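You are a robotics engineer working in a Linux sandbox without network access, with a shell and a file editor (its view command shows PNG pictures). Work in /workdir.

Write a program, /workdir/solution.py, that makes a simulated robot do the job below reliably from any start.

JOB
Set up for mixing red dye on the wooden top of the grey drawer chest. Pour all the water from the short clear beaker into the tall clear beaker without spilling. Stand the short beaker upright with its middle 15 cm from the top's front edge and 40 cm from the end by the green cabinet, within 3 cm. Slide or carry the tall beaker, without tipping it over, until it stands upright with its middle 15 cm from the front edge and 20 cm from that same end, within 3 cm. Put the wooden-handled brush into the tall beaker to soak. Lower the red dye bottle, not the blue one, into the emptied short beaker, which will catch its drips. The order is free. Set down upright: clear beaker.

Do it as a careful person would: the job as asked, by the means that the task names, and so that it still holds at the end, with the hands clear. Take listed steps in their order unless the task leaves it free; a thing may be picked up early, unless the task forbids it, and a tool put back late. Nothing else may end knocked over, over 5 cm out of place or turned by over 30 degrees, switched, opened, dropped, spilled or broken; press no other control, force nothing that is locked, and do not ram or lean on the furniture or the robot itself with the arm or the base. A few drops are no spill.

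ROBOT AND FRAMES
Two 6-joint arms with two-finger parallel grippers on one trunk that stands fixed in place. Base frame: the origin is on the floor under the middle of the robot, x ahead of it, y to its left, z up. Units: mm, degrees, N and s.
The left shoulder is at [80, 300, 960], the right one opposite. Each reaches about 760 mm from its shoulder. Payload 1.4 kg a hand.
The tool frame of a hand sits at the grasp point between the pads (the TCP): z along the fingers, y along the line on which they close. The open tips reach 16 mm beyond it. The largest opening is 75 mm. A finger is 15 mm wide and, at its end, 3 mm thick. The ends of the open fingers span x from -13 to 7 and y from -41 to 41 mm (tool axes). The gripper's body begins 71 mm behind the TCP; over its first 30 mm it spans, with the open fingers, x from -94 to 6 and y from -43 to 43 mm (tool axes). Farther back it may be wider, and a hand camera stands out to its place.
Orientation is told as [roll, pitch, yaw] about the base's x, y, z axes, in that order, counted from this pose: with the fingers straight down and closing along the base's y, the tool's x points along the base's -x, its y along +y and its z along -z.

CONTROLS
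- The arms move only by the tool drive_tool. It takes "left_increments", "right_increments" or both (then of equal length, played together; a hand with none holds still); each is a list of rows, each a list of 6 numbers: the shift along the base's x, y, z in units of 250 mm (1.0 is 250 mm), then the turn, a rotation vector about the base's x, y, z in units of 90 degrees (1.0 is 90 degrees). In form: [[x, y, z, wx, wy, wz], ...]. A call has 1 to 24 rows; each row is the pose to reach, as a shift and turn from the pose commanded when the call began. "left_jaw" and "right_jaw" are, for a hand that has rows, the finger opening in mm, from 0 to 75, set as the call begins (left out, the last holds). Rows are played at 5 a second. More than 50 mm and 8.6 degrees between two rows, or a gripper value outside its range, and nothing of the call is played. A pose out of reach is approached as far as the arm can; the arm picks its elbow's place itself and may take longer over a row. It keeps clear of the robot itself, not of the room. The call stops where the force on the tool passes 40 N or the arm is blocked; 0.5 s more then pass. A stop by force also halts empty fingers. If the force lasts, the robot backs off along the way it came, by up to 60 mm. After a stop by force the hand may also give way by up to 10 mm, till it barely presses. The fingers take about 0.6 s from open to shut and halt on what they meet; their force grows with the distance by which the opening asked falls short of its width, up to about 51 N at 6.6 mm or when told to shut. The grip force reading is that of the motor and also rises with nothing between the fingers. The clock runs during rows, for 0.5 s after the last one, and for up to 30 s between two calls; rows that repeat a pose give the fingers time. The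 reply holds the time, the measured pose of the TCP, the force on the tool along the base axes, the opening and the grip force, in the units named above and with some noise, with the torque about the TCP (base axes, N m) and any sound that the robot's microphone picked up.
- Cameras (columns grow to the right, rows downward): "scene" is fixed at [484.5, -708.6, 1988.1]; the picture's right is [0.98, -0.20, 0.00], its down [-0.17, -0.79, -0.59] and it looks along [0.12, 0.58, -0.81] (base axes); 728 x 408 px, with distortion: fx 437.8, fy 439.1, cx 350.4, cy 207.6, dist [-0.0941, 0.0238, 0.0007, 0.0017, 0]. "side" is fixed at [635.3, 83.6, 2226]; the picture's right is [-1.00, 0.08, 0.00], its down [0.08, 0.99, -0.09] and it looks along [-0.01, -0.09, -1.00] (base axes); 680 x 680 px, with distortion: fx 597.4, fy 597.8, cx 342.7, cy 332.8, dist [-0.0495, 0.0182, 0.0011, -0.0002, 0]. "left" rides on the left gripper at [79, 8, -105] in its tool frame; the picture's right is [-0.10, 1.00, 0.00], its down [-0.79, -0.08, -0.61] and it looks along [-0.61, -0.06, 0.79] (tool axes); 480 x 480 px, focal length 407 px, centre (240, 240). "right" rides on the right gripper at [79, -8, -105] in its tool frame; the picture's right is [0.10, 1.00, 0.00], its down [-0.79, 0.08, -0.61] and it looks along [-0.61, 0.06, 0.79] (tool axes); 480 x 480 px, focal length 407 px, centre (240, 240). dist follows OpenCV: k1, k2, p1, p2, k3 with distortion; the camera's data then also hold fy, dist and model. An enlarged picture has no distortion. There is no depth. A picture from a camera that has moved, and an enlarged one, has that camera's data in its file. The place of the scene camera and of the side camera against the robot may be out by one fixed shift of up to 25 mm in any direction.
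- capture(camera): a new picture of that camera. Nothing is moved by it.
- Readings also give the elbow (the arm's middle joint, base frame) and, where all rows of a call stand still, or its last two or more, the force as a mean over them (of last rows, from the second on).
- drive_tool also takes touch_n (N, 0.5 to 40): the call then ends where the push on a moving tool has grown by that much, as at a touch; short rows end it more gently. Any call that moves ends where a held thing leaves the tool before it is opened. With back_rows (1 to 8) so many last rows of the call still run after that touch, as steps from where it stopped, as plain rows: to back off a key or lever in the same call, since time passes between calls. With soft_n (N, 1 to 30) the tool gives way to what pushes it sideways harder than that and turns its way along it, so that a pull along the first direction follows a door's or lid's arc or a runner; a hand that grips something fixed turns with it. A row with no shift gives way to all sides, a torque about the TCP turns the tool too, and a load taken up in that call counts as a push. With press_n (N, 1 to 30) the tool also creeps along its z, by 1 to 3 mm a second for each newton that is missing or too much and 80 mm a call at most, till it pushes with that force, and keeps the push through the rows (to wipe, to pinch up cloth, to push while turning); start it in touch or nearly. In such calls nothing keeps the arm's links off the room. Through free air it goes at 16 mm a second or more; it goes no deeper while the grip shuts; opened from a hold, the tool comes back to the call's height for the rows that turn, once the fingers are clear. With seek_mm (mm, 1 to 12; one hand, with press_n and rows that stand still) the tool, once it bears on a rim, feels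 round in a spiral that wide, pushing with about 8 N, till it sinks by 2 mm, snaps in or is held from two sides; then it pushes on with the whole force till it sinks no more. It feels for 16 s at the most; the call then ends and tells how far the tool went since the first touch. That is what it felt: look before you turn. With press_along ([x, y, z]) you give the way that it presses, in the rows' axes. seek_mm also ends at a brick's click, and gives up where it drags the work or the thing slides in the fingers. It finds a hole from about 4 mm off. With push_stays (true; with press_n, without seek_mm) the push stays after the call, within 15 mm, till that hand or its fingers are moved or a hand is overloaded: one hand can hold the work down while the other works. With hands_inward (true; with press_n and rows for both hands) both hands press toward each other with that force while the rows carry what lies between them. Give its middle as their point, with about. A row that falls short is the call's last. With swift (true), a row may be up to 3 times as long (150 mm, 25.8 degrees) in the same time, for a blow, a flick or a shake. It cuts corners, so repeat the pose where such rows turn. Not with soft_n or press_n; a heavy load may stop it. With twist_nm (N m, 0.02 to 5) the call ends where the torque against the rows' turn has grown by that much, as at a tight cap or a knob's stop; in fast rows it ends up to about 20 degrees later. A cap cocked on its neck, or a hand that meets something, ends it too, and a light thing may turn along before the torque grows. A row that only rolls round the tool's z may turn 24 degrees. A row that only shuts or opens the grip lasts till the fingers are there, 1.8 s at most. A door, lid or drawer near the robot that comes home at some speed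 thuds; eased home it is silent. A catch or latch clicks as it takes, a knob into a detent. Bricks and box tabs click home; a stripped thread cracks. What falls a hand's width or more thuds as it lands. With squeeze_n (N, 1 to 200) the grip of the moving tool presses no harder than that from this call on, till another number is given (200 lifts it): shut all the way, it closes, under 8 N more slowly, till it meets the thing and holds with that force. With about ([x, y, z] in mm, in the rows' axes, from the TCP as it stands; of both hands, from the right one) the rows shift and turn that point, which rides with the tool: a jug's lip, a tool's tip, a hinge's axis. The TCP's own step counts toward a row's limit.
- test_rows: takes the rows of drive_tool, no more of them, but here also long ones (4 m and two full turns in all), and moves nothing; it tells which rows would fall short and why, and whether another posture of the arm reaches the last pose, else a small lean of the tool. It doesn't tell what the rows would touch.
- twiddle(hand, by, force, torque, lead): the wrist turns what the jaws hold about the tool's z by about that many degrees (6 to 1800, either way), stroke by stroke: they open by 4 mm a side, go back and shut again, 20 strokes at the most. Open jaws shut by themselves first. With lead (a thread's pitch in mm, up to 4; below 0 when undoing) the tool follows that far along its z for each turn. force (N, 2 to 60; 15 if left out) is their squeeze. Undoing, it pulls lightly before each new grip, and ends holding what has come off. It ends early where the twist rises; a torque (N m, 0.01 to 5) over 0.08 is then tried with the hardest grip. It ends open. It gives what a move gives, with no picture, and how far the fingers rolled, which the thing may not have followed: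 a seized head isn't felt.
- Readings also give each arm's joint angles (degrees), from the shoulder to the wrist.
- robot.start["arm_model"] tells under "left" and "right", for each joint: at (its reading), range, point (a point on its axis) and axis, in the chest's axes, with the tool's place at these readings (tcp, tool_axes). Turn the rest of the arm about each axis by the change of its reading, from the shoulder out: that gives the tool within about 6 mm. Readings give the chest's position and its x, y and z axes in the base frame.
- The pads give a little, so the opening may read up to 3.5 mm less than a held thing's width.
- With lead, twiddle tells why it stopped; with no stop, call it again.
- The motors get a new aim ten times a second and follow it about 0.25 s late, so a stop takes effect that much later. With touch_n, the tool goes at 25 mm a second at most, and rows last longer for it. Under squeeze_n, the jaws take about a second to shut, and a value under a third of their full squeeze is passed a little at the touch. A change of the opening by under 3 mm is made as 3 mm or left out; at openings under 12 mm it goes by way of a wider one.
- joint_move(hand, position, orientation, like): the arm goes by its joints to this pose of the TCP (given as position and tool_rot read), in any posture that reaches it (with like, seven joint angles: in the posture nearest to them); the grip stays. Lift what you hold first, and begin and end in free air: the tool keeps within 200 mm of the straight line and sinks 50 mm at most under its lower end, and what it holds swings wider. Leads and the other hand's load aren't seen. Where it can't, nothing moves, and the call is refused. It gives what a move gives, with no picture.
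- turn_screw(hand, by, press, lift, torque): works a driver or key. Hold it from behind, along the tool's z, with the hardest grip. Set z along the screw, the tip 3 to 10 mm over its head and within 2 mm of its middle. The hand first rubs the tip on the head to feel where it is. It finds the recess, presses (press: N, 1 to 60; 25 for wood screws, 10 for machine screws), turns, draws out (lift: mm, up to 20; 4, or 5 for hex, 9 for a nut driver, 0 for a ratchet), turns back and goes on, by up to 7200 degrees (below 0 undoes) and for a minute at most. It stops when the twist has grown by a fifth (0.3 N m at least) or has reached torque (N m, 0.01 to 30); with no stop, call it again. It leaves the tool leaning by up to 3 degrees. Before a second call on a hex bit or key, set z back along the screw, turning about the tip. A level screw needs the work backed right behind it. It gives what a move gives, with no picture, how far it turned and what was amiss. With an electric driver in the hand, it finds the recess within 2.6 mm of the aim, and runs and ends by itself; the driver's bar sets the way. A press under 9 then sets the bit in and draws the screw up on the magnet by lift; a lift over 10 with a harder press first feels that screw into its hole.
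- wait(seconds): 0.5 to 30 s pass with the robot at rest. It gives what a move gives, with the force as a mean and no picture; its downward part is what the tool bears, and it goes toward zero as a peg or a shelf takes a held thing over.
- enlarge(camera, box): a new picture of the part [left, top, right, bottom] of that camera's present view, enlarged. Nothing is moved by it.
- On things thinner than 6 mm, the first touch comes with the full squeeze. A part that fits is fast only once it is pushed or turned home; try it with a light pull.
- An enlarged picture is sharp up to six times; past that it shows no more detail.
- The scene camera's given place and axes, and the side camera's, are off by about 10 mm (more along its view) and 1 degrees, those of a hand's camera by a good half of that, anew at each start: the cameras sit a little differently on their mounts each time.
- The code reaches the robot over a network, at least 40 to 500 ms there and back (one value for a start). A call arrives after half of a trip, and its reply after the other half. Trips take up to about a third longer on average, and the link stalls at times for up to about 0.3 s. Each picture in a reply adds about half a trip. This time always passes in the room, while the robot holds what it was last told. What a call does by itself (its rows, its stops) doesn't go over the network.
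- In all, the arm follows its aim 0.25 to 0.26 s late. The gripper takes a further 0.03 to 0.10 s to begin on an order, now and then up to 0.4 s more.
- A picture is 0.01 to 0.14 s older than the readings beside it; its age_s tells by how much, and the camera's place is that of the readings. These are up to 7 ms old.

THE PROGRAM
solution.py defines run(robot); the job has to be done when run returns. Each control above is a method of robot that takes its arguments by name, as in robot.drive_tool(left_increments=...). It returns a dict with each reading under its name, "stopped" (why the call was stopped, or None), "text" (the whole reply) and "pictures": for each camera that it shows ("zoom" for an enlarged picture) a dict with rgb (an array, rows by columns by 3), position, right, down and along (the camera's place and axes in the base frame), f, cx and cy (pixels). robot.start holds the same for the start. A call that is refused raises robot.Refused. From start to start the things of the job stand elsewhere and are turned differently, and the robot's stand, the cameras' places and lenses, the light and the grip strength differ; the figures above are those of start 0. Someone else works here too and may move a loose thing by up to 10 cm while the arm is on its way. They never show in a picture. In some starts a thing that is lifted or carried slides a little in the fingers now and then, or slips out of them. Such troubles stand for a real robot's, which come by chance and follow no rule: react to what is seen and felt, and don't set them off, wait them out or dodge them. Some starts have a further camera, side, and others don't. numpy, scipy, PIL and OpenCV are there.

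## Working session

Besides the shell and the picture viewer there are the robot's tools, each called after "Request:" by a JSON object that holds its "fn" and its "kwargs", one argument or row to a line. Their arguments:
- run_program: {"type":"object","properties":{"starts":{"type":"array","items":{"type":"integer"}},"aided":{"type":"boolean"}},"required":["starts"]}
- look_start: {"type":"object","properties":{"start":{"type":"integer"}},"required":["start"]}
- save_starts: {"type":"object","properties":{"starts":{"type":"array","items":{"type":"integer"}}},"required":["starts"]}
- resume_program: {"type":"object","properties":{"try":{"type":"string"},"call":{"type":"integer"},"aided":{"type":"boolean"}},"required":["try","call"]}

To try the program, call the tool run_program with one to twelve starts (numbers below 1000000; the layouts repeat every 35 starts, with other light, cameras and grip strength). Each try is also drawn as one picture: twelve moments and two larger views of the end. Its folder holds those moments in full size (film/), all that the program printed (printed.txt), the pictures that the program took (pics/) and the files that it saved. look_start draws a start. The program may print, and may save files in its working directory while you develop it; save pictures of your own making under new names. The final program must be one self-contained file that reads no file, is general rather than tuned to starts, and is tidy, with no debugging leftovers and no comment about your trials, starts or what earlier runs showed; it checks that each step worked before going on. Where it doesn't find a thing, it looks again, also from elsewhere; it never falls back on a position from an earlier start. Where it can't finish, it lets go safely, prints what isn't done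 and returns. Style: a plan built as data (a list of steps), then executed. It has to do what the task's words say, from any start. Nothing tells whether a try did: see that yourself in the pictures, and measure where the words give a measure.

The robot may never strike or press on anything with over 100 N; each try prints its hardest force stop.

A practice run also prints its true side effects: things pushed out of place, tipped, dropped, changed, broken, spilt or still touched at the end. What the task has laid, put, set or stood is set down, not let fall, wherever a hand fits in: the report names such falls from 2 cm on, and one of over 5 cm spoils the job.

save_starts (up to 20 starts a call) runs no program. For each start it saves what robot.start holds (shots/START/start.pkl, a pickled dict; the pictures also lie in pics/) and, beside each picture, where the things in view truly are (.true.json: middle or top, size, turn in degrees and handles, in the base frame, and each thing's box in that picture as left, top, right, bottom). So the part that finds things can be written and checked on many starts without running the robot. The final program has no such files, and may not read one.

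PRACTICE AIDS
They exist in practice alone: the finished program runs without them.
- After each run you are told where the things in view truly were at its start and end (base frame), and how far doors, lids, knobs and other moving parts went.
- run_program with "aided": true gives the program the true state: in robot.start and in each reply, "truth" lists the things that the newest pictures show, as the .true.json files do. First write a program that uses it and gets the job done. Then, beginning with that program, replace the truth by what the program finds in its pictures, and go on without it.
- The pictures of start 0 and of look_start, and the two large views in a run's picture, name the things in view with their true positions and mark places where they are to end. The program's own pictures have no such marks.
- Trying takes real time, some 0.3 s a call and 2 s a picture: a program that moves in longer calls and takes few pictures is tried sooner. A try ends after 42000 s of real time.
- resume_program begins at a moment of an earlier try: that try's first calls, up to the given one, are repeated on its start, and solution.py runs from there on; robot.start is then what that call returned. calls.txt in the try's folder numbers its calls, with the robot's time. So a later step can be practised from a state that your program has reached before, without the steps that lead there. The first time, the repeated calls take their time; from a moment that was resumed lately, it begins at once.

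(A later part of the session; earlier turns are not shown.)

```bash
cd /workdir; wc -l src/*.py; cat dev/mk.sh; cat dev/ed.py; cat src/10_geom.py
```

```text
  324 src/10_geom.py
  314 src/20_plan.py
   73 src/25_route.py
  434 src/30_view.py
  116 src/40_arm.py
  411 src/60_job.py
 1672 total
#!/bin/bash
# mk.sh -> final; mk.sh dev -> with logging; mk.sh noside -> logging, without the side camera
cd /workdir
case "$1" in
 dev) cat src/[0-9]*.py dev/log.py > solution.py;;
 noside) (cat src/[0-9]*.py; sed 's/NO_SIDE=False/NO_SIDE=True/' dev/log.py) > solution.py;;
 *) cat src/[0-9]*.py > solution.py;;
esac
python3 -c "import ast;ast.parse(open('solution.py').read())"
def sub(p,old,new):
    s=open(p).read(); assert s.count(old)==1,(p,old,s.count(old)); open(p,'w').write(s.replace(old,new))
def span(p,a,b,new):
    s=open(p).read(); i=s.index(a); j=s.index(b,i) if b else len(s); open(p,'w').write(s[:i]+new+s[j:])
G,P,R,V,A,J=['/workdir/src/'+n+'.py' for n in('10_geom','20_plan','25_route','30_view','40_arm','60_job')]
"""Set up for mixing red dye on the drawer chest.

Both beakers are wider than the jaws, so they are pinched by the wall; the bottle is
taken by its cap and the brush by the end of its handle. The fixed cameras find the top
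and the things on it, a hand's camera guides each grip. Units are mm and degrees; a pose
is a 4 x 4 matrix in the base frame.
"""
import re
from contextlib import suppress
from copy import copy
from dataclasses import dataclass, replace

import cv2
import numpy as np
from scipy.spatial.transform import Rotation

# ---------------------------------------------------------------------------- the job

# The top's frame starts at its front corner by the green cabinet: x runs along the
# front edge and y towards the wall.
TOP_HEIGHT = 920.0
TOP_SIZE = (1060.0, 640.0)
TOP_THICKNESS = 20.0
TALL, SHORT, RED, BLUE, BRUSH = ("tall beaker", "short beaker", "red bottle", "blue bottle",
                                 "brush")
BEAKERS = (TALL, SHORT)
GOALS = {TALL: (200.0, 150.0), SHORT: (400.0, 150.0)}
GOAL_TOLERANCE, GOAL_TOLERANCE_IN_USE = 19.0, 24.0
CONTAINERS = {RED: SHORT, BRUSH: TALL}
FLOOR_THICKNESS = 4.0

# A thing's frame starts at the middle of its foot (the brush's: of its bristles' end),
# with z along its axis. Profiles list (z, radius).
BOTTLE_PROFILE = ((0, 25.5), (90, 25.5), (108, 11), (114, 11), (114.1, 13), (130, 13))
PROFILES = {
    TALL: ((0, 42.5), (150, 50)),
    SHORT: ((0, 34), (100, 40)),
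    RED: BOTTLE_PROFILE,
    BLUE: BOTTLE_PROFILE,
    BRUSH: ((0, 14), (58, 14), (58.1, 8.5), (183, 8.5), (188, 4)),
}
HEIGHT = {name: profile[-1][0] for name, profile in PROFILES.items()}
LYING_AXIS_HEIGHT = {BRUSH: 8.0, RED: 25.5}

# --------------------------------------------------------------------------- geometry

UP = np.array([0.0, 0.0, 1.0])
FINGERS_DOWN = np.diag([-1.0, 1.0, -1.0, 1.0])


def shift(x, y, z):
    """Translation(s); the arguments broadcast."""
    offset = np.stack(np.broadcast_arrays(x, y, z), -1)
    pose = np.broadcast_to(np.eye(4), offset.shape[:-1] + (4, 4)).copy()
    pose[..., :3, 3] = offset
    return pose


def turn(axis, degrees):
    """Rotation(s) about the axis 'x', 'y' or 'z'."""
    i, j = {"x": (1, 2), "y": (2, 0), "z": (0, 1)}[axis]
    angle = np.radians(degrees)
    pose = np.broadcast_to(np.eye(4), np.shape(angle) + (4, 4)).copy()
    pose[..., i, i] = pose[..., j, j] = np.cos(angle)
    pose[..., j, i] = np.sin(angle)
    pose[..., i, j] = -np.sin(angle)
    return pose


def moved(pose, offset, spin=(0.0, 0.0, 0.0)):
    """The pose shifted, and turned about its own origin, in base axes."""
    result = pose.copy()
    result[:3, :3] = Rotation.from_rotvec(spin, degrees=True).as_matrix() @ pose[:3, :3]
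    result[:3, 3] += offset
    return result


def difference(start, end):
    """The shift and the rotation vector that lead from one pose to another."""
    spin = Rotation.from_matrix(end[:3, :3] @ start[:3, :3].T).as_rotvec(degrees=True)
    return end[:3, 3] - start[:3, 3], spin


def between(start, end, step, turn_step):
    """Evenly spaced poses after start, up to and including end."""
    offset, spin = difference(start, end)
    count = int(max(np.linalg.norm(offset) / step, np.linalg.norm(spin) / turn_step)) + 1
    share = np.arange(1, count + 1)[:, None] / count
    poses = shift(*(start[:3, 3] + share * offset).T)
    poses[:, :3, :3] = (Rotation.from_rotvec(share * spin, degrees=True).as_matrix()
                        @ start[:3, :3])
    return poses


def along(waypoints, step, turn_step):
    return np.concatenate([between(a, b, step, turn_step)
                           for a, b in zip(waypoints, waypoints[1:])])


def transform(pose, points):
    """Points (n, 3) under a pose or a stack of poses."""
    return (np.asarray(points, float) @ np.swapaxes(pose[..., :3, :3], -1, -2)
            + pose[..., None, :3, 3])


def inverse(pose):
    return np.linalg.inv(pose)


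def unit(vectors):
    return vectors / np.maximum(np.linalg.norm(vectors, axis=-1, keepdims=True), 1e-9)


def limited(vector, most):
    return vector * most / max(np.linalg.norm(vector), most)


def ramp(value, low, high):
    return np.clip((value - low) / (high - low), 0, 1)


def heading(vector):
    return np.degrees(np.arctan2(vector[1], vector[0]))


def lean(pose):
    """The angle between a thing's axis and the vertical."""
    return np.degrees(np.arccos(np.clip(pose[2, 2], -1, 1)))


def untwisted(pose, like):
    """A round thing's pose, spun about its own axis to agree best with another."""
    return pose @ turn("z", heading(pose[:3, :3].T @ like[:3, 0]))


def apart(a, b):
    """The level distance between the origins of two poses."""
    return np.linalg.norm(a[:2, 3] - b[:2, 3])


def lying(name, direction):
    """A thing flat on the ground, its axis pointing that way from its foot at the origin."""
    return shift(0.0, 0.0, LYING_AXIS_HEIGHT[name]) @ turn("z", direction) @ turn("y", 90.0)


def mixes(*ranges):
    """All mixes of one value from each range, as one row for each range."""
    return np.reshape(np.meshgrid(*ranges), (len(ranges), -1)).astype(float)


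def circle(radius, z, count):
    angle = np.arange(count) * 2 * np.pi / count
    return np.stack([radius * np.cos(angle), radius * np.sin(angle), np.full(count, z)], 1)


def radius_at(name, z):
    return np.interp(z, *np.transpose(PROFILES[name]))


# ------------------------------------------------------------------ reach and clearance

SHOULDERS = {"left": np.array([60.0, 300.0, 960.0]), "right": np.array([60.0, -300.0, 960.0])}
UPPER_ARM, FOREARM, FOREARM_SET, SHOULDER_OFFSET, WRIST_LINK = 264.0, 252.2, 13.75, 20.0, 74.0
TCP_FROM_WRIST = np.array([44.0, 0.0, 166.3])

# In the tool frame: the hand's camera, and a line of sight that passes the fingertips.
HAND_CAMERA = np.array([79.0, 0.0, -105.0])
HAND_SIGHT = np.array([-0.39, 0.0, 0.92])

REST = {side: shift(285.0, shoulder[1], 1020.0) @ turn("y", -50.0) @ FINGERS_DOWN
        for side, shoulder in SHOULDERS.items()}


def posture(side, tools):
    """For tool poses (n, 4, 4): the degrees left to the nearest joint limit, and the
    places of the elbow and of the forearm's end."""
    wrist = tools[:, :3, 3] - tools[:, :3, :3] @ TCP_FROM_WRIST - SHOULDERS[side]
    outward = unit(wrist * [1, 1, 0])
    normal = np.cross(UP, outward)
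    tool_x, tool_z = tools[:, :3, 0], tools[:, :3, 2]
    pitch = np.arctan2((tool_z * outward).sum(1), tool_z[:, 2]) % (2 * np.pi)
    link = outward * np.sin(pitch)[:, None] + UP * np.cos(pitch)[:, None]
    forearm_end = wrist - WRIST_LINK * link
    out, up = (forearm_end * outward).sum(1) - SHOULDER_OFFSET, forearm_end[:, 2]
    span = np.hypot(out, up)
    bend = np.arccos(np.clip((span ** 2 - UPPER_ARM ** 2 - FOREARM ** 2)
                             / (2 * UPPER_ARM * FOREARM), -1, 1))
    lift = np.arctan2(out, up) - np.arctan2(FOREARM * np.sin(bend),
                                            UPPER_ARM + FOREARM * np.cos(bend))
    swing = np.arcsin(np.clip((tool_z * normal).sum(1), -1, 1))
    roll = np.arccos(np.clip((np.cross(normal, link) * tool_x).sum(1), -1, 1))
    camera = transform(tools, [HAND_CAMERA])[:, 0] - SHOULDERS[side]
    slack = np.min([
        np.linalg.norm(np.maximum(camera, (-np.inf, -np.inf, 0)), axis=1) - 105,
        100 - np.abs(np.degrees(np.arctan2(wrist[:, 1], wrist[:, 0]))),
        np.degrees(lift) + 70,
        170 - FOREARM_SET - np.degrees(bend),
        (UPPER_ARM + FOREARM - span) / 2,
        88 - np.abs(np.degrees(pitch - lift - bend) - FOREARM_SET),
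        75 - np.abs(np.degrees(swing)),
        118 - np.degrees(roll),
    ], axis=0)
    elbow = (outward * (SHOULDER_OFFSET + UPPER_ARM * np.sin(lift))[:, None]
             + UP * UPPER_ARM * np.cos(lift)[:, None])
    return slack, elbow + SHOULDERS[side], forearm_end + SHOULDERS[side]


def finger_spheres(jaw):
    """Rows of (x, y, z, radius) in the tool frame."""
    one = ((-1, 2, 10, 6), (-2, 3, -6, 8), (-5, 8, -28, 12), (-9, 12, -54, 16),
           (-32, 8, -44, 15), (-58, 8, -62, 14))
    return np.array([(x, sign * (jaw / 2 + y), z, r) for x, y, z, r in one for sign in (-1, 1)])


HAND_SPHERES = np.array(
    [(x, y, -90, 21) for x in (-14, -44, -74) for y in (-27, 0, 27)]
    + [(-44, 0, -125, 36), (-44, 0, -166, 40), (10, 0, -125, 10), (35, 0, -120, 10),
       (58, 0, -115, 12), (84, 0, -112, 22)], float)


def surface(name):
    """Points all over a thing, in its frame."""
    levels = np.linspace(0, HEIGHT[name], int(HEIGHT[name] / 30) + 2)
    return np.concatenate([circle(radius_at(name, z), z, 12) for z in levels])


def distance_to(name, pose, points):
    """The distance of points from a thing, taken as solid; negative inside."""
    local = (points - pose[:3, 3]) @ pose[:3, :3]
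    z = local[..., 2]
    side = np.hypot(local[..., 0], local[..., 1]) - radius_at(name, z)
    end = np.maximum(z - HEIGHT[name], -z)
    return (np.hypot(np.maximum(side, 0), np.maximum(end, 0))
            + np.minimum(np.maximum(side, end), 0))


def room(name, pose, others):
    """How far a thing in this pose is from the nearest of others, given as (name, pose)."""
    body = transform(pose, surface(name))
    return min((distance_to(*other, body).min() for other in others), default=np.inf)


def arm_spheres(side, tool, jaw):
    """Spheres that amply fill a whole arm, as rows of (x, y, z, radius) in the base frame."""
    _, (elbow,), (forearm_end,) = posture(side, tool[None])
    wrist = transform(tool, [-TCP_FROM_WRIST])[0]
    across = unit(np.cross(UP, wrist - SHOULDERS[side]))
    forearm_start = elbow + 60 * np.cross(unit(forearm_end - elbow), across)
    wrist_motor = wrist + 58 * np.cross(unit(wrist - forearm_end), across)
    chain = [SHOULDERS[side], elbow, forearm_start, forearm_end, wrist, wrist_motor]
    links = np.linspace(chain[:-1], chain[1:], 8).reshape(-1, 3)
    hand = np.concatenate([HAND_SPHERES, finger_spheres(jaw)])
    return np.block([[transform(tool, hand[:, :3]), hand[:, 3:] + np.minimum(hand[:, 3:], 11)],
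                     [links, np.full((len(links), 1), 48.0)]])


@dataclass
class Scene:
    """What is known: the top's pose, the poses of the things on it, whether the water is
    poured, by how much more than usual all these places may be off, and the ways that
    came to nothing."""
    top: np.ndarray
    things: dict
    poured: bool = False
    doubt: float = 0.0
    failures: tuple = ()

    def spot(self, x, y):
        """An upright pose on the top."""
        return shift(x, y, self.top[2, 3])

    def goal(self, name):
        """Where a thing is to end."""
        if name in CONTAINERS:
            return shift(*self.things[CONTAINERS[name]][:3, 3] + FLOOR_THICKNESS * UP)
        return self.top @ shift(*GOALS[name], 0.0)

    def container_of(self, name):
        container = CONTAINERS.get(name)
        if {name, container} <= set(self.things) and lean(self.things[name]) < 45:
            if apart(self.things[name], self.things[container]) < radius_at(container, 0):
                return container
        return None

    def contents(self, name):
        return [other for other in self.things if name and self.container_of(other) == name]

    def is_filled(self, name):
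        return name == (TALL if self.poured else SHORT)

    def is_placed(self, name):
        """Whether a beaker stands at its goal. One in use isn't moved again for a little."""
        in_use = self.is_filled(name) or self.contents(name)
        tolerance = GOAL_TOLERANCE_IN_USE if in_use else GOAL_TOLERANCE
        return name in self.things and apart(self.things[name], self.goal(name)) < tolerance

    def with_thing(self, name, pose):
        """The scene with a thing elsewhere, along with what stands in it."""
        carried = {other: moved(self.things[other], (pose - self.things[name])[:3, 3])
                   for other in self.contents(name)}
        return replace(self, things={**self.things, **carried, name: pose})

    def without(self, name):
        gone = [name, *self.contents(name)]
        return replace(self, things={n: pose for n, pose in self.things.items() if n not in gone})

    def shifted(self, change):
        return replace(self, top=change @ self.top,
                       things={name: change @ pose for name, pose in self.things.items()})

    def gap(self, side, points, radii, floor=True):
        """The least gap from spheres (n, k) to the things, the wall, the cabinet, the
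        other hand at rest and, if asked, the top."""
        local = (points - self.top[:3, 3]) @ self.top[:3, :3]
        other = REST["right" if side == "left" else "left"][:3, 3] - (90, 0, 0)
        gaps = [TOP_SIZE[1] - local[..., 1],
                np.maximum(local[..., 0] + 270, 130 - local[..., 1]),
                np.linalg.norm((points - other)[..., :2], axis=-1) - 120]
        gaps += [distance_to(name, pose, points) for name, pose in self.things.items()]
        if self.contents(TALL):  # the handle may lean out over any part of the rim
            gaps.append(distance_to(TALL, moved(self.things[TALL], 30 * UP), points))
        if floor:
            gaps.append(local[..., 2] + self.doubt)
        return (np.min(gaps, axis=0) - radii).min(axis=1)
```

```bash
cd /workdir; cat src/20_plan.py
```

```text
# --------------------------------------------------------------------------- planning

IMPOSSIBLE, EASY_COST, STEP_COST = 1e4, 18.0, 12.0
JAW = {TALL: 40.0, SHORT: 38.0, RED: 56.0, BRUSH: 44.0}
BRUSH_GRIP = 167.0
CARRY_HEIGHT = {TALL: 15.0, SHORT: 13.0, RED: 18.0, BRUSH: 25.0}
FALL_COST = {TALL: 1.5, SHORT: 1.5, RED: 0.8, BRUSH: 0.3}
SPINS = np.arange(0.0, 360.0, 10.0)
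LEANS = np.array([0.0, -4.0, 4.0, -8.0, 8.0, -12.0, 12.0])
LEAN_COSTS = LEANS ** 2 / 3
LOOK_AT = {TALL: 125.0, SHORT: 75.0, RED: 100.0, BRUSH: 60.0}

# The short beaker's tilt, and how far its lip then lies inside and above the tall rim.
POUR_CURVE = np.array([(0, -24, 38), (15, -4, 49), (30, 16, 58), (45, 28, 52), (60, 32, 40),
                       (75, 34, 31), (90, 36, 27), (104, 38, 30)], float)


def strain(side, scene, tools, jaw, target=None, load=None, on_top=False):
    """A cost for each tool pose, rising as the joint limits or obstacles come near.

    The fingers may touch the target. load is (name, its pose in the tool frame). With
    on_top the fingers and the load may touch the top as well.
    """
    shape = tools.shape[:-2]
    tools = tools.reshape(-1, 4, 4)
    slack, elbow, forearm_end = posture(side, tools)
    cost = np.full(len(tools), IMPOSSIBLE)
    reached = slack > 0.5
    if not reached.any():
        return cost.reshape(shape)
    tools, elbow, forearm_end = tools[reached], elbow[reached], forearm_end[reached]
    share = np.linspace(0, 1, 5)[None, :, None]
    forearm = elbow[:, None] * share + forearm_end[:, None] * (1 - share)
    free = finger_spheres(jaw)
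    if load:
        carried = transform(load[1], surface(load[0]))
        free = np.concatenate([free, np.pad(carried, ((0, 0), (0, 1)))])
    gap = np.min([
        scene.gap(side, forearm, 42.0),
        scene.gap(side, transform(tools, HAND_SPHERES[:, :3]), HAND_SPHERES[:, 3]),
        scene.without(target).gap(side, transform(tools, free[:, :3]), free[:, 3], not on_top),
    ], axis=0)
    cost[reached] = np.where(gap < 3, IMPOSSIBLE,
                             (np.maximum(28 + scene.doubt - gap, 0) / 5) ** 2
                             + (np.maximum(8 - slack[reached], 0) / 1.5) ** 2)
    return cost.reshape(shape)


def grips(name, container, filled):
    """The ways to hold a thing, filled with water or not, that goes into this container or
    into none: tool poses in its frame, and a cost for each."""
    if name in BEAKERS:
        pitch, hand = mixes([*range(25, 70, 3), *range(70, 79, 2)], (-1, 1))
        # A long, level finger would wedge the curved wall out of the pinch. At the edge of
        # reach the wall is pinched short of its side, which swings the beaker nearer.
        length = np.interp(pitch, (30, 45, 60), (46, 39, 33))
        depth = length / 2 * np.cos(np.radians(pitch)) + np.interp(pitch, (46, 64), (0, 4))
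        early = np.interp(pitch, (70, 78), (0, 20))
        wall = np.sqrt((radius_at(name, HEIGHT[name] - depth) - 3) ** 2 - early ** 2)
        tools = (shift(-9 - early, hand * wall, HEIGHT[name] - depth) @ turn("x", -3.0 * hand)
                 @ turn("y", -pitch) @ FINGERS_DOWN @ shift(-7.0, 0.0, length / 2 - 16))
        shallow = np.maximum(pitch - (53 if filled else 61), 0) / 2
        return tools, (1 + filled) * (np.maximum(pitch - 38, 0) / 8) ** 2 + shallow ** 2
    if name == BRUSH:
        pitch, height, flip = mixes(np.arange(55, 116, 5), [BRUSH_GRIP], [0])
        if not container:
            pitch, height, flip = mixes((60, 75, 90, 105, 120), (80, 115, 150), (0, 180))
        tools = (shift(0.0, 0.0, height) @ turn("y", -pitch) @ FINGERS_DOWN
                 @ shift(0.0, 0.0, -7.0) @ turn("z", flip))
        return tools, ((pitch - 82) / 15) ** 2
    pitch = np.arange(30.0, 96, 5)
    tools = (shift(0.0, 0.0, HEIGHT[name] - 8.5) @ turn("y", -pitch) @ FINGERS_DOWN
             @ shift(1.0, 0.0, -4.0))
    return tools, ((pitch - 50) / 20) ** 2


def hovering(name, things, grip):
    """The tool poses from which a grip is closed in on, and to which it is left."""
    if name in BEAKERS:
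        return things @ shift(-8.0, 0.0, 12 - 44 * grip[..., 2, 2]) @ grip
    if name == BRUSH:
        return shift(0.0, 0.0, 12.0) @ things @ grip @ shift(0.0, 0.0, -30.0)
    return things @ shift(-30.0, 0.0, 6.0) @ grip


def backed_off(side, scene, tool, jaw):
    """A tool pose in reach that lifts the fingers off whatever they were at."""
    back, nod = mixes((25, 10), range(-15, 16, 5))
    tools = shift(0.0, 0.0, 20.0) @ tool @ shift(0.0, 0.0, -back) @ turn("y", nod)
    return tools[np.argmin(strain(side, scene, tools, jaw) + (nod / 6) ** 2)]


def lookout(side, scene, name, grip):
    """A tool pose like the grip, from which the hand's camera has the thing in full view."""
    pitch = lean(grip @ FINGERS_DOWN)
    spin, nod, distance = mixes(range(-40, 41, 20), range(-10, 31, 10), range(175, 266, 30))
    aim = transform(scene.things[name], [(0, 0, LOOK_AT[name])])[0]
    tools = turn("z", spin) @ moved(grip, -grip[:3, 3]) @ turn("y", nod)
    tools = shift(*aim) @ tools @ shift(*-(HAND_CAMERA + distance[:, None] * HAND_SIGHT).T)
    cost = (strain(side, scene, tools, JAW[name]) + (spin / 18) ** 2 + ((distance - 235) / 30) ** 2
            + (nod / 14) ** 2 + (np.maximum(pitch - nod - 52, 0) / 8) ** 2)
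    return tools[np.argmin(cost)]


def pouring(tall, facing, hand, tilts):
    """The short beaker's poses at these tilts. It is held on the side `hand` (+1: its
    y side), and its x axis keeps the direction `facing`."""
    inside, above = (np.interp(tilts, POUR_CURVE[:, 0], POUR_CURVE[:, k]) for k in (1, 2))
    lip = shift(0.0, hand * (radius_at(TALL, HEIGHT[TALL]) - inside), HEIGHT[TALL] + above)
    from_lip = shift(0.0, hand * radius_at(SHORT, HEIGHT[SHORT]), -HEIGHT[SHORT])
    return shift(*tall[:3, 3]) @ turn("z", facing) @ lip @ turn("x", hand * tilts) @ from_lip


def awkwardness(side, things):
    """A small cost for reaching round a thing instead of straight at it."""
    outward = unit((things[..., :3, 3] - SHOULDERS[side]) * [1, 1, 0])
    return 6 * (1 - (outward * things[..., :3, 0]).sum(-1))


def attitudes(name, pose):
    """A thing's pose spun about its own axis, which changes nothing but where a grip
    comes from, and a cost for each spin."""
    if lean(pose) > 45:
        roll = np.arange(-20.0, 21, 5)
        return pose @ turn("z", roll), (roll / 7) ** 2
    return pose @ turn("z", SPINS), np.zeros(len(SPINS))


def lift_height(name, container):
    return CARRY_HEIGHT[name] + (HEIGHT[container] - FLOOR_THICKNESS if container else 0)


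def grip_costs(side, scene, name, tools, place, container):
    """The costs (spins, grips) of taking a thing from a place or of putting it there, and
    the thing's pose for each spin."""
    poses, spin_cost = attitudes(name, place)
    things = poses[:, None]
    path = np.stack([things @ tools, hovering(name, things, tools),
                     shift(0.0, 0.0, lift_height(name, container)) @ things @ tools])
    cost = strain(side, scene.with_thing(name, place), path, JAW[name], container or name,
                  on_top=True).max(0)
    return cost + spin_cost[:, None] + (lean(place) < 45) * awkwardness(side, things), poses


def pour_costs(side, scene, tools):
    """The costs (facings, grips) of emptying the held short beaker into the tall one, which
    is best done from the side on which it stood."""
    cost = np.empty((len(SPINS), len(tools)))
    others, tall = scene.without(SHORT), scene.things[TALL]
    near_side = unit((scene.things[SHORT] - tall)[:2, 3])
    for k, grip in enumerate(tools):
        things = pouring(tall, SPINS[:, None], np.sign(grip[1, 3]), POUR_CURVE[:, 0])
        cost[:, k] = (strain(side, others, things @ grip, 10.0, TALL, (SHORT, inverse(grip))).max(1)
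                      + awkwardness(side, things[:, 0])
                      + 7 * (1 - unit((things[:, 0] - tall)[:, :2, 3]) @ near_side))
    return cost


@dataclass
class Step:
    """Take a thing, empty it on the way if so told, and put it at its goal or, with aside,
    at that pose in the top's frame."""
    name: str
    pour: bool = False
    aside: np.ndarray = None

    @property
    def container(self):
        return CONTAINERS.get(self.name) if self.aside is None else None

    def place(self, scene):
        return scene.goal(self.name) if self.aside is None else scene.top @ self.aside

    def outcome(self, scene):
        return replace(scene.with_thing(self.name, self.place(scene)),
                       poured=scene.poured or self.pour)

    def __str__(self):
        if self.aside is not None:
            return f"set the {self.name} aside"
        if self.container:
            return f"put the {self.name} into the {self.container}"
        return self.pour * "pour the water and " + f"stand the {self.name} at its place"


@dataclass
class Way:
    """How a step is done: the arm, the grip, and the thing's pose spun to suit it."""
    cost: float
    side: str = None
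    grip: np.ndarray = None
    source: np.ndarray = None


def open_steps(scene):
    """The steps of the job that are still to do."""
    done = {TALL: scene.is_placed(TALL), SHORT: scene.is_placed(SHORT) and scene.poured,
            RED: scene.is_placed(SHORT) and scene.container_of(RED),
            BRUSH: scene.container_of(BRUSH)}
    return [Step(name, pour=name == SHORT and not scene.poured) for name in done if not done[name]]


def is_ready(scene, step):
    """Whether all that must come before a step is done, and its place is free."""
    if step.name not in scene.things or step.pour and TALL not in scene.things:
        return False
    if step.container:
        return scene.poured and scene.is_placed(step.container)
    if step.name == SHORT and scene.contents(SHORT):
        return False
    return room(step.name, step.place(scene), scene.without(step.name).things.items()) > 10


def likeness(poses, other):
    """1 for equal poses, falling off as they differ by 30 mm or 12 degrees."""
    change = poses - other
    return np.exp(-(change[..., :3, 3] ** 2).sum(-1) / 30 ** 2
                  - (change[..., :3, :3] ** 2).sum((-1, -2)) / (2 * np.radians(12) ** 2))


def choose_way(scene, step, sides=tuple(SHOULDERS)):
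    """The way with the least strain. It leaves room for the load to turn in the fingers,
    and keeps away from grips that came to nothing."""
    name, best = step.name, Way(IMPOSSIBLE)
    if not is_ready(scene, step):
        return best
    filled = scene.is_filled(name)
    tools, grip_cost = grips(name, step.container, filled)
    neighbours = likeness(tools, tools[:, None]) ** 2
    for side in sides:
        put = grip_costs(side, scene, name, tools, step.place(scene), step.container)[0].min(0)
        if put.min() >= best.cost:
            continue
        pick, sources = grip_costs(side, scene, name, tools, scene.things[name],
                                   scene.container_of(name))
        pick += sum(6 * likeness(sources[:, None] @ tools, way.source @ way.grip)
                    + 4 * likeness(tools, way.grip) for way in scene.failures if way.side == side)
        cost = STEP_COST + 5 * (filled and not step.pour) + grip_cost + pick.min(0)
        if step.pour:
            hopeful = (neighbours * (cost + put < best.cost)).max(1) > 0.3
            put[hopeful] += pour_costs(side, scene, tools[hopeful]).min(0)
        cost += put + (neighbours * np.minimum(put, 6)).max(1)
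        k = np.argmin(cost)
        if cost[k] < best.cost:
            best = Way(cost[k], side, tools[k], sources[np.argmin(pick[:, k])])
    return best


def best_order(scene):
    """The cheapest order of the open steps, with its cost. Steps that can't be done are
    left out, at a high cost."""
    todo = open_steps(scene)
    orders = [(IMPOSSIBLE * len(todo), [])]
    for step in todo:
        cost = choose_way(scene, step).cost
        if cost < IMPOSSIBLE:
            later_cost, later = best_order(step.outcome(scene))
            orders.append((cost + later_cost, [step, *later]))
    return min(orders, key=lambda order: order[0])


def free_spots(scene, name):
    """Poses in the top's frame where a thing is in nobody's way."""
    rests = [np.eye(4)]
    if name == BRUSH:
        rests = [lying(name, direction) @ shift(0.0, 0.0, -HEIGHT[name] / 2)
                 for direction in (25.0, 155.0)]
    taken = list(scene.without(name).things.items())
    if name in CONTAINERS:
        taken += [(other, scene.goal(other)) for other in GOALS]
    spacing = 45 if name in BEAKERS else 65
    spots = [shift(x, y, 0.0) @ rest for x in np.arange(85.0, 950, spacing)
             for y in np.arange(90.0, 420, spacing) for rest in rests]
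    return [spot for spot in spots if transform(spot, surface(name))[:, :2].min() > 30
            and not (name in GOALS and apart(scene.top @ spot, scene.goal(name)) < 45)
            and min(apart(scene.top @ spot, shift(*point)) for point in SHOULDERS.values()) < 600
            and room(name, scene.top @ spot, taken) > 35]


def aside_steps(scene, name):
    """The most promising steps that set a thing aside, for the other arm or for later."""
    later = scene
    if name in CONTAINERS:
        later = scene.with_thing(TALL, scene.goal(TALL)).with_thing(SHORT, scene.goal(SHORT))
    rated = []
    for spot in free_spots(scene, name):
        step = Step(name, aside=spot)
        cost = choose_way(scene, step).cost
        if cost < IMPOSSIBLE:
            rated.append((cost + choose_way(step.outcome(later), Step(name)).cost, cost, step))
    chosen = []
    for _, cost, step in sorted(rated, key=lambda entry: entry[0]):
        if all(apart(step.aside, other.aside) > 100 for _, other in chosen):
            chosen.append((cost, step))
    return chosen[:5 if name in BEAKERS else 3]


def make_plan(scene):
    """The list of steps that does the rest of the job with the least strain."""
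    opening, scene = [], replace(scene, doubt=0.0)
    cost, steps = best_order(scene)
    while cost > EASY_COST * len(steps) and len(opening) < 3:
        trials = [(aside_cost, aside, *best_order(aside.outcome(scene)))
                  for name in JAW if name in scene.things
                  for aside_cost, aside in aside_steps(scene, name)]
        better = [trial for trial in trials if trial[0] + trial[2] < cost]
        if not better:
            break
        _, aside, cost, steps = min(better, key=lambda trial: trial[0] + trial[2])
        opening.append(aside)
        scene = aside.outcome(scene)
    return opening + steps
```

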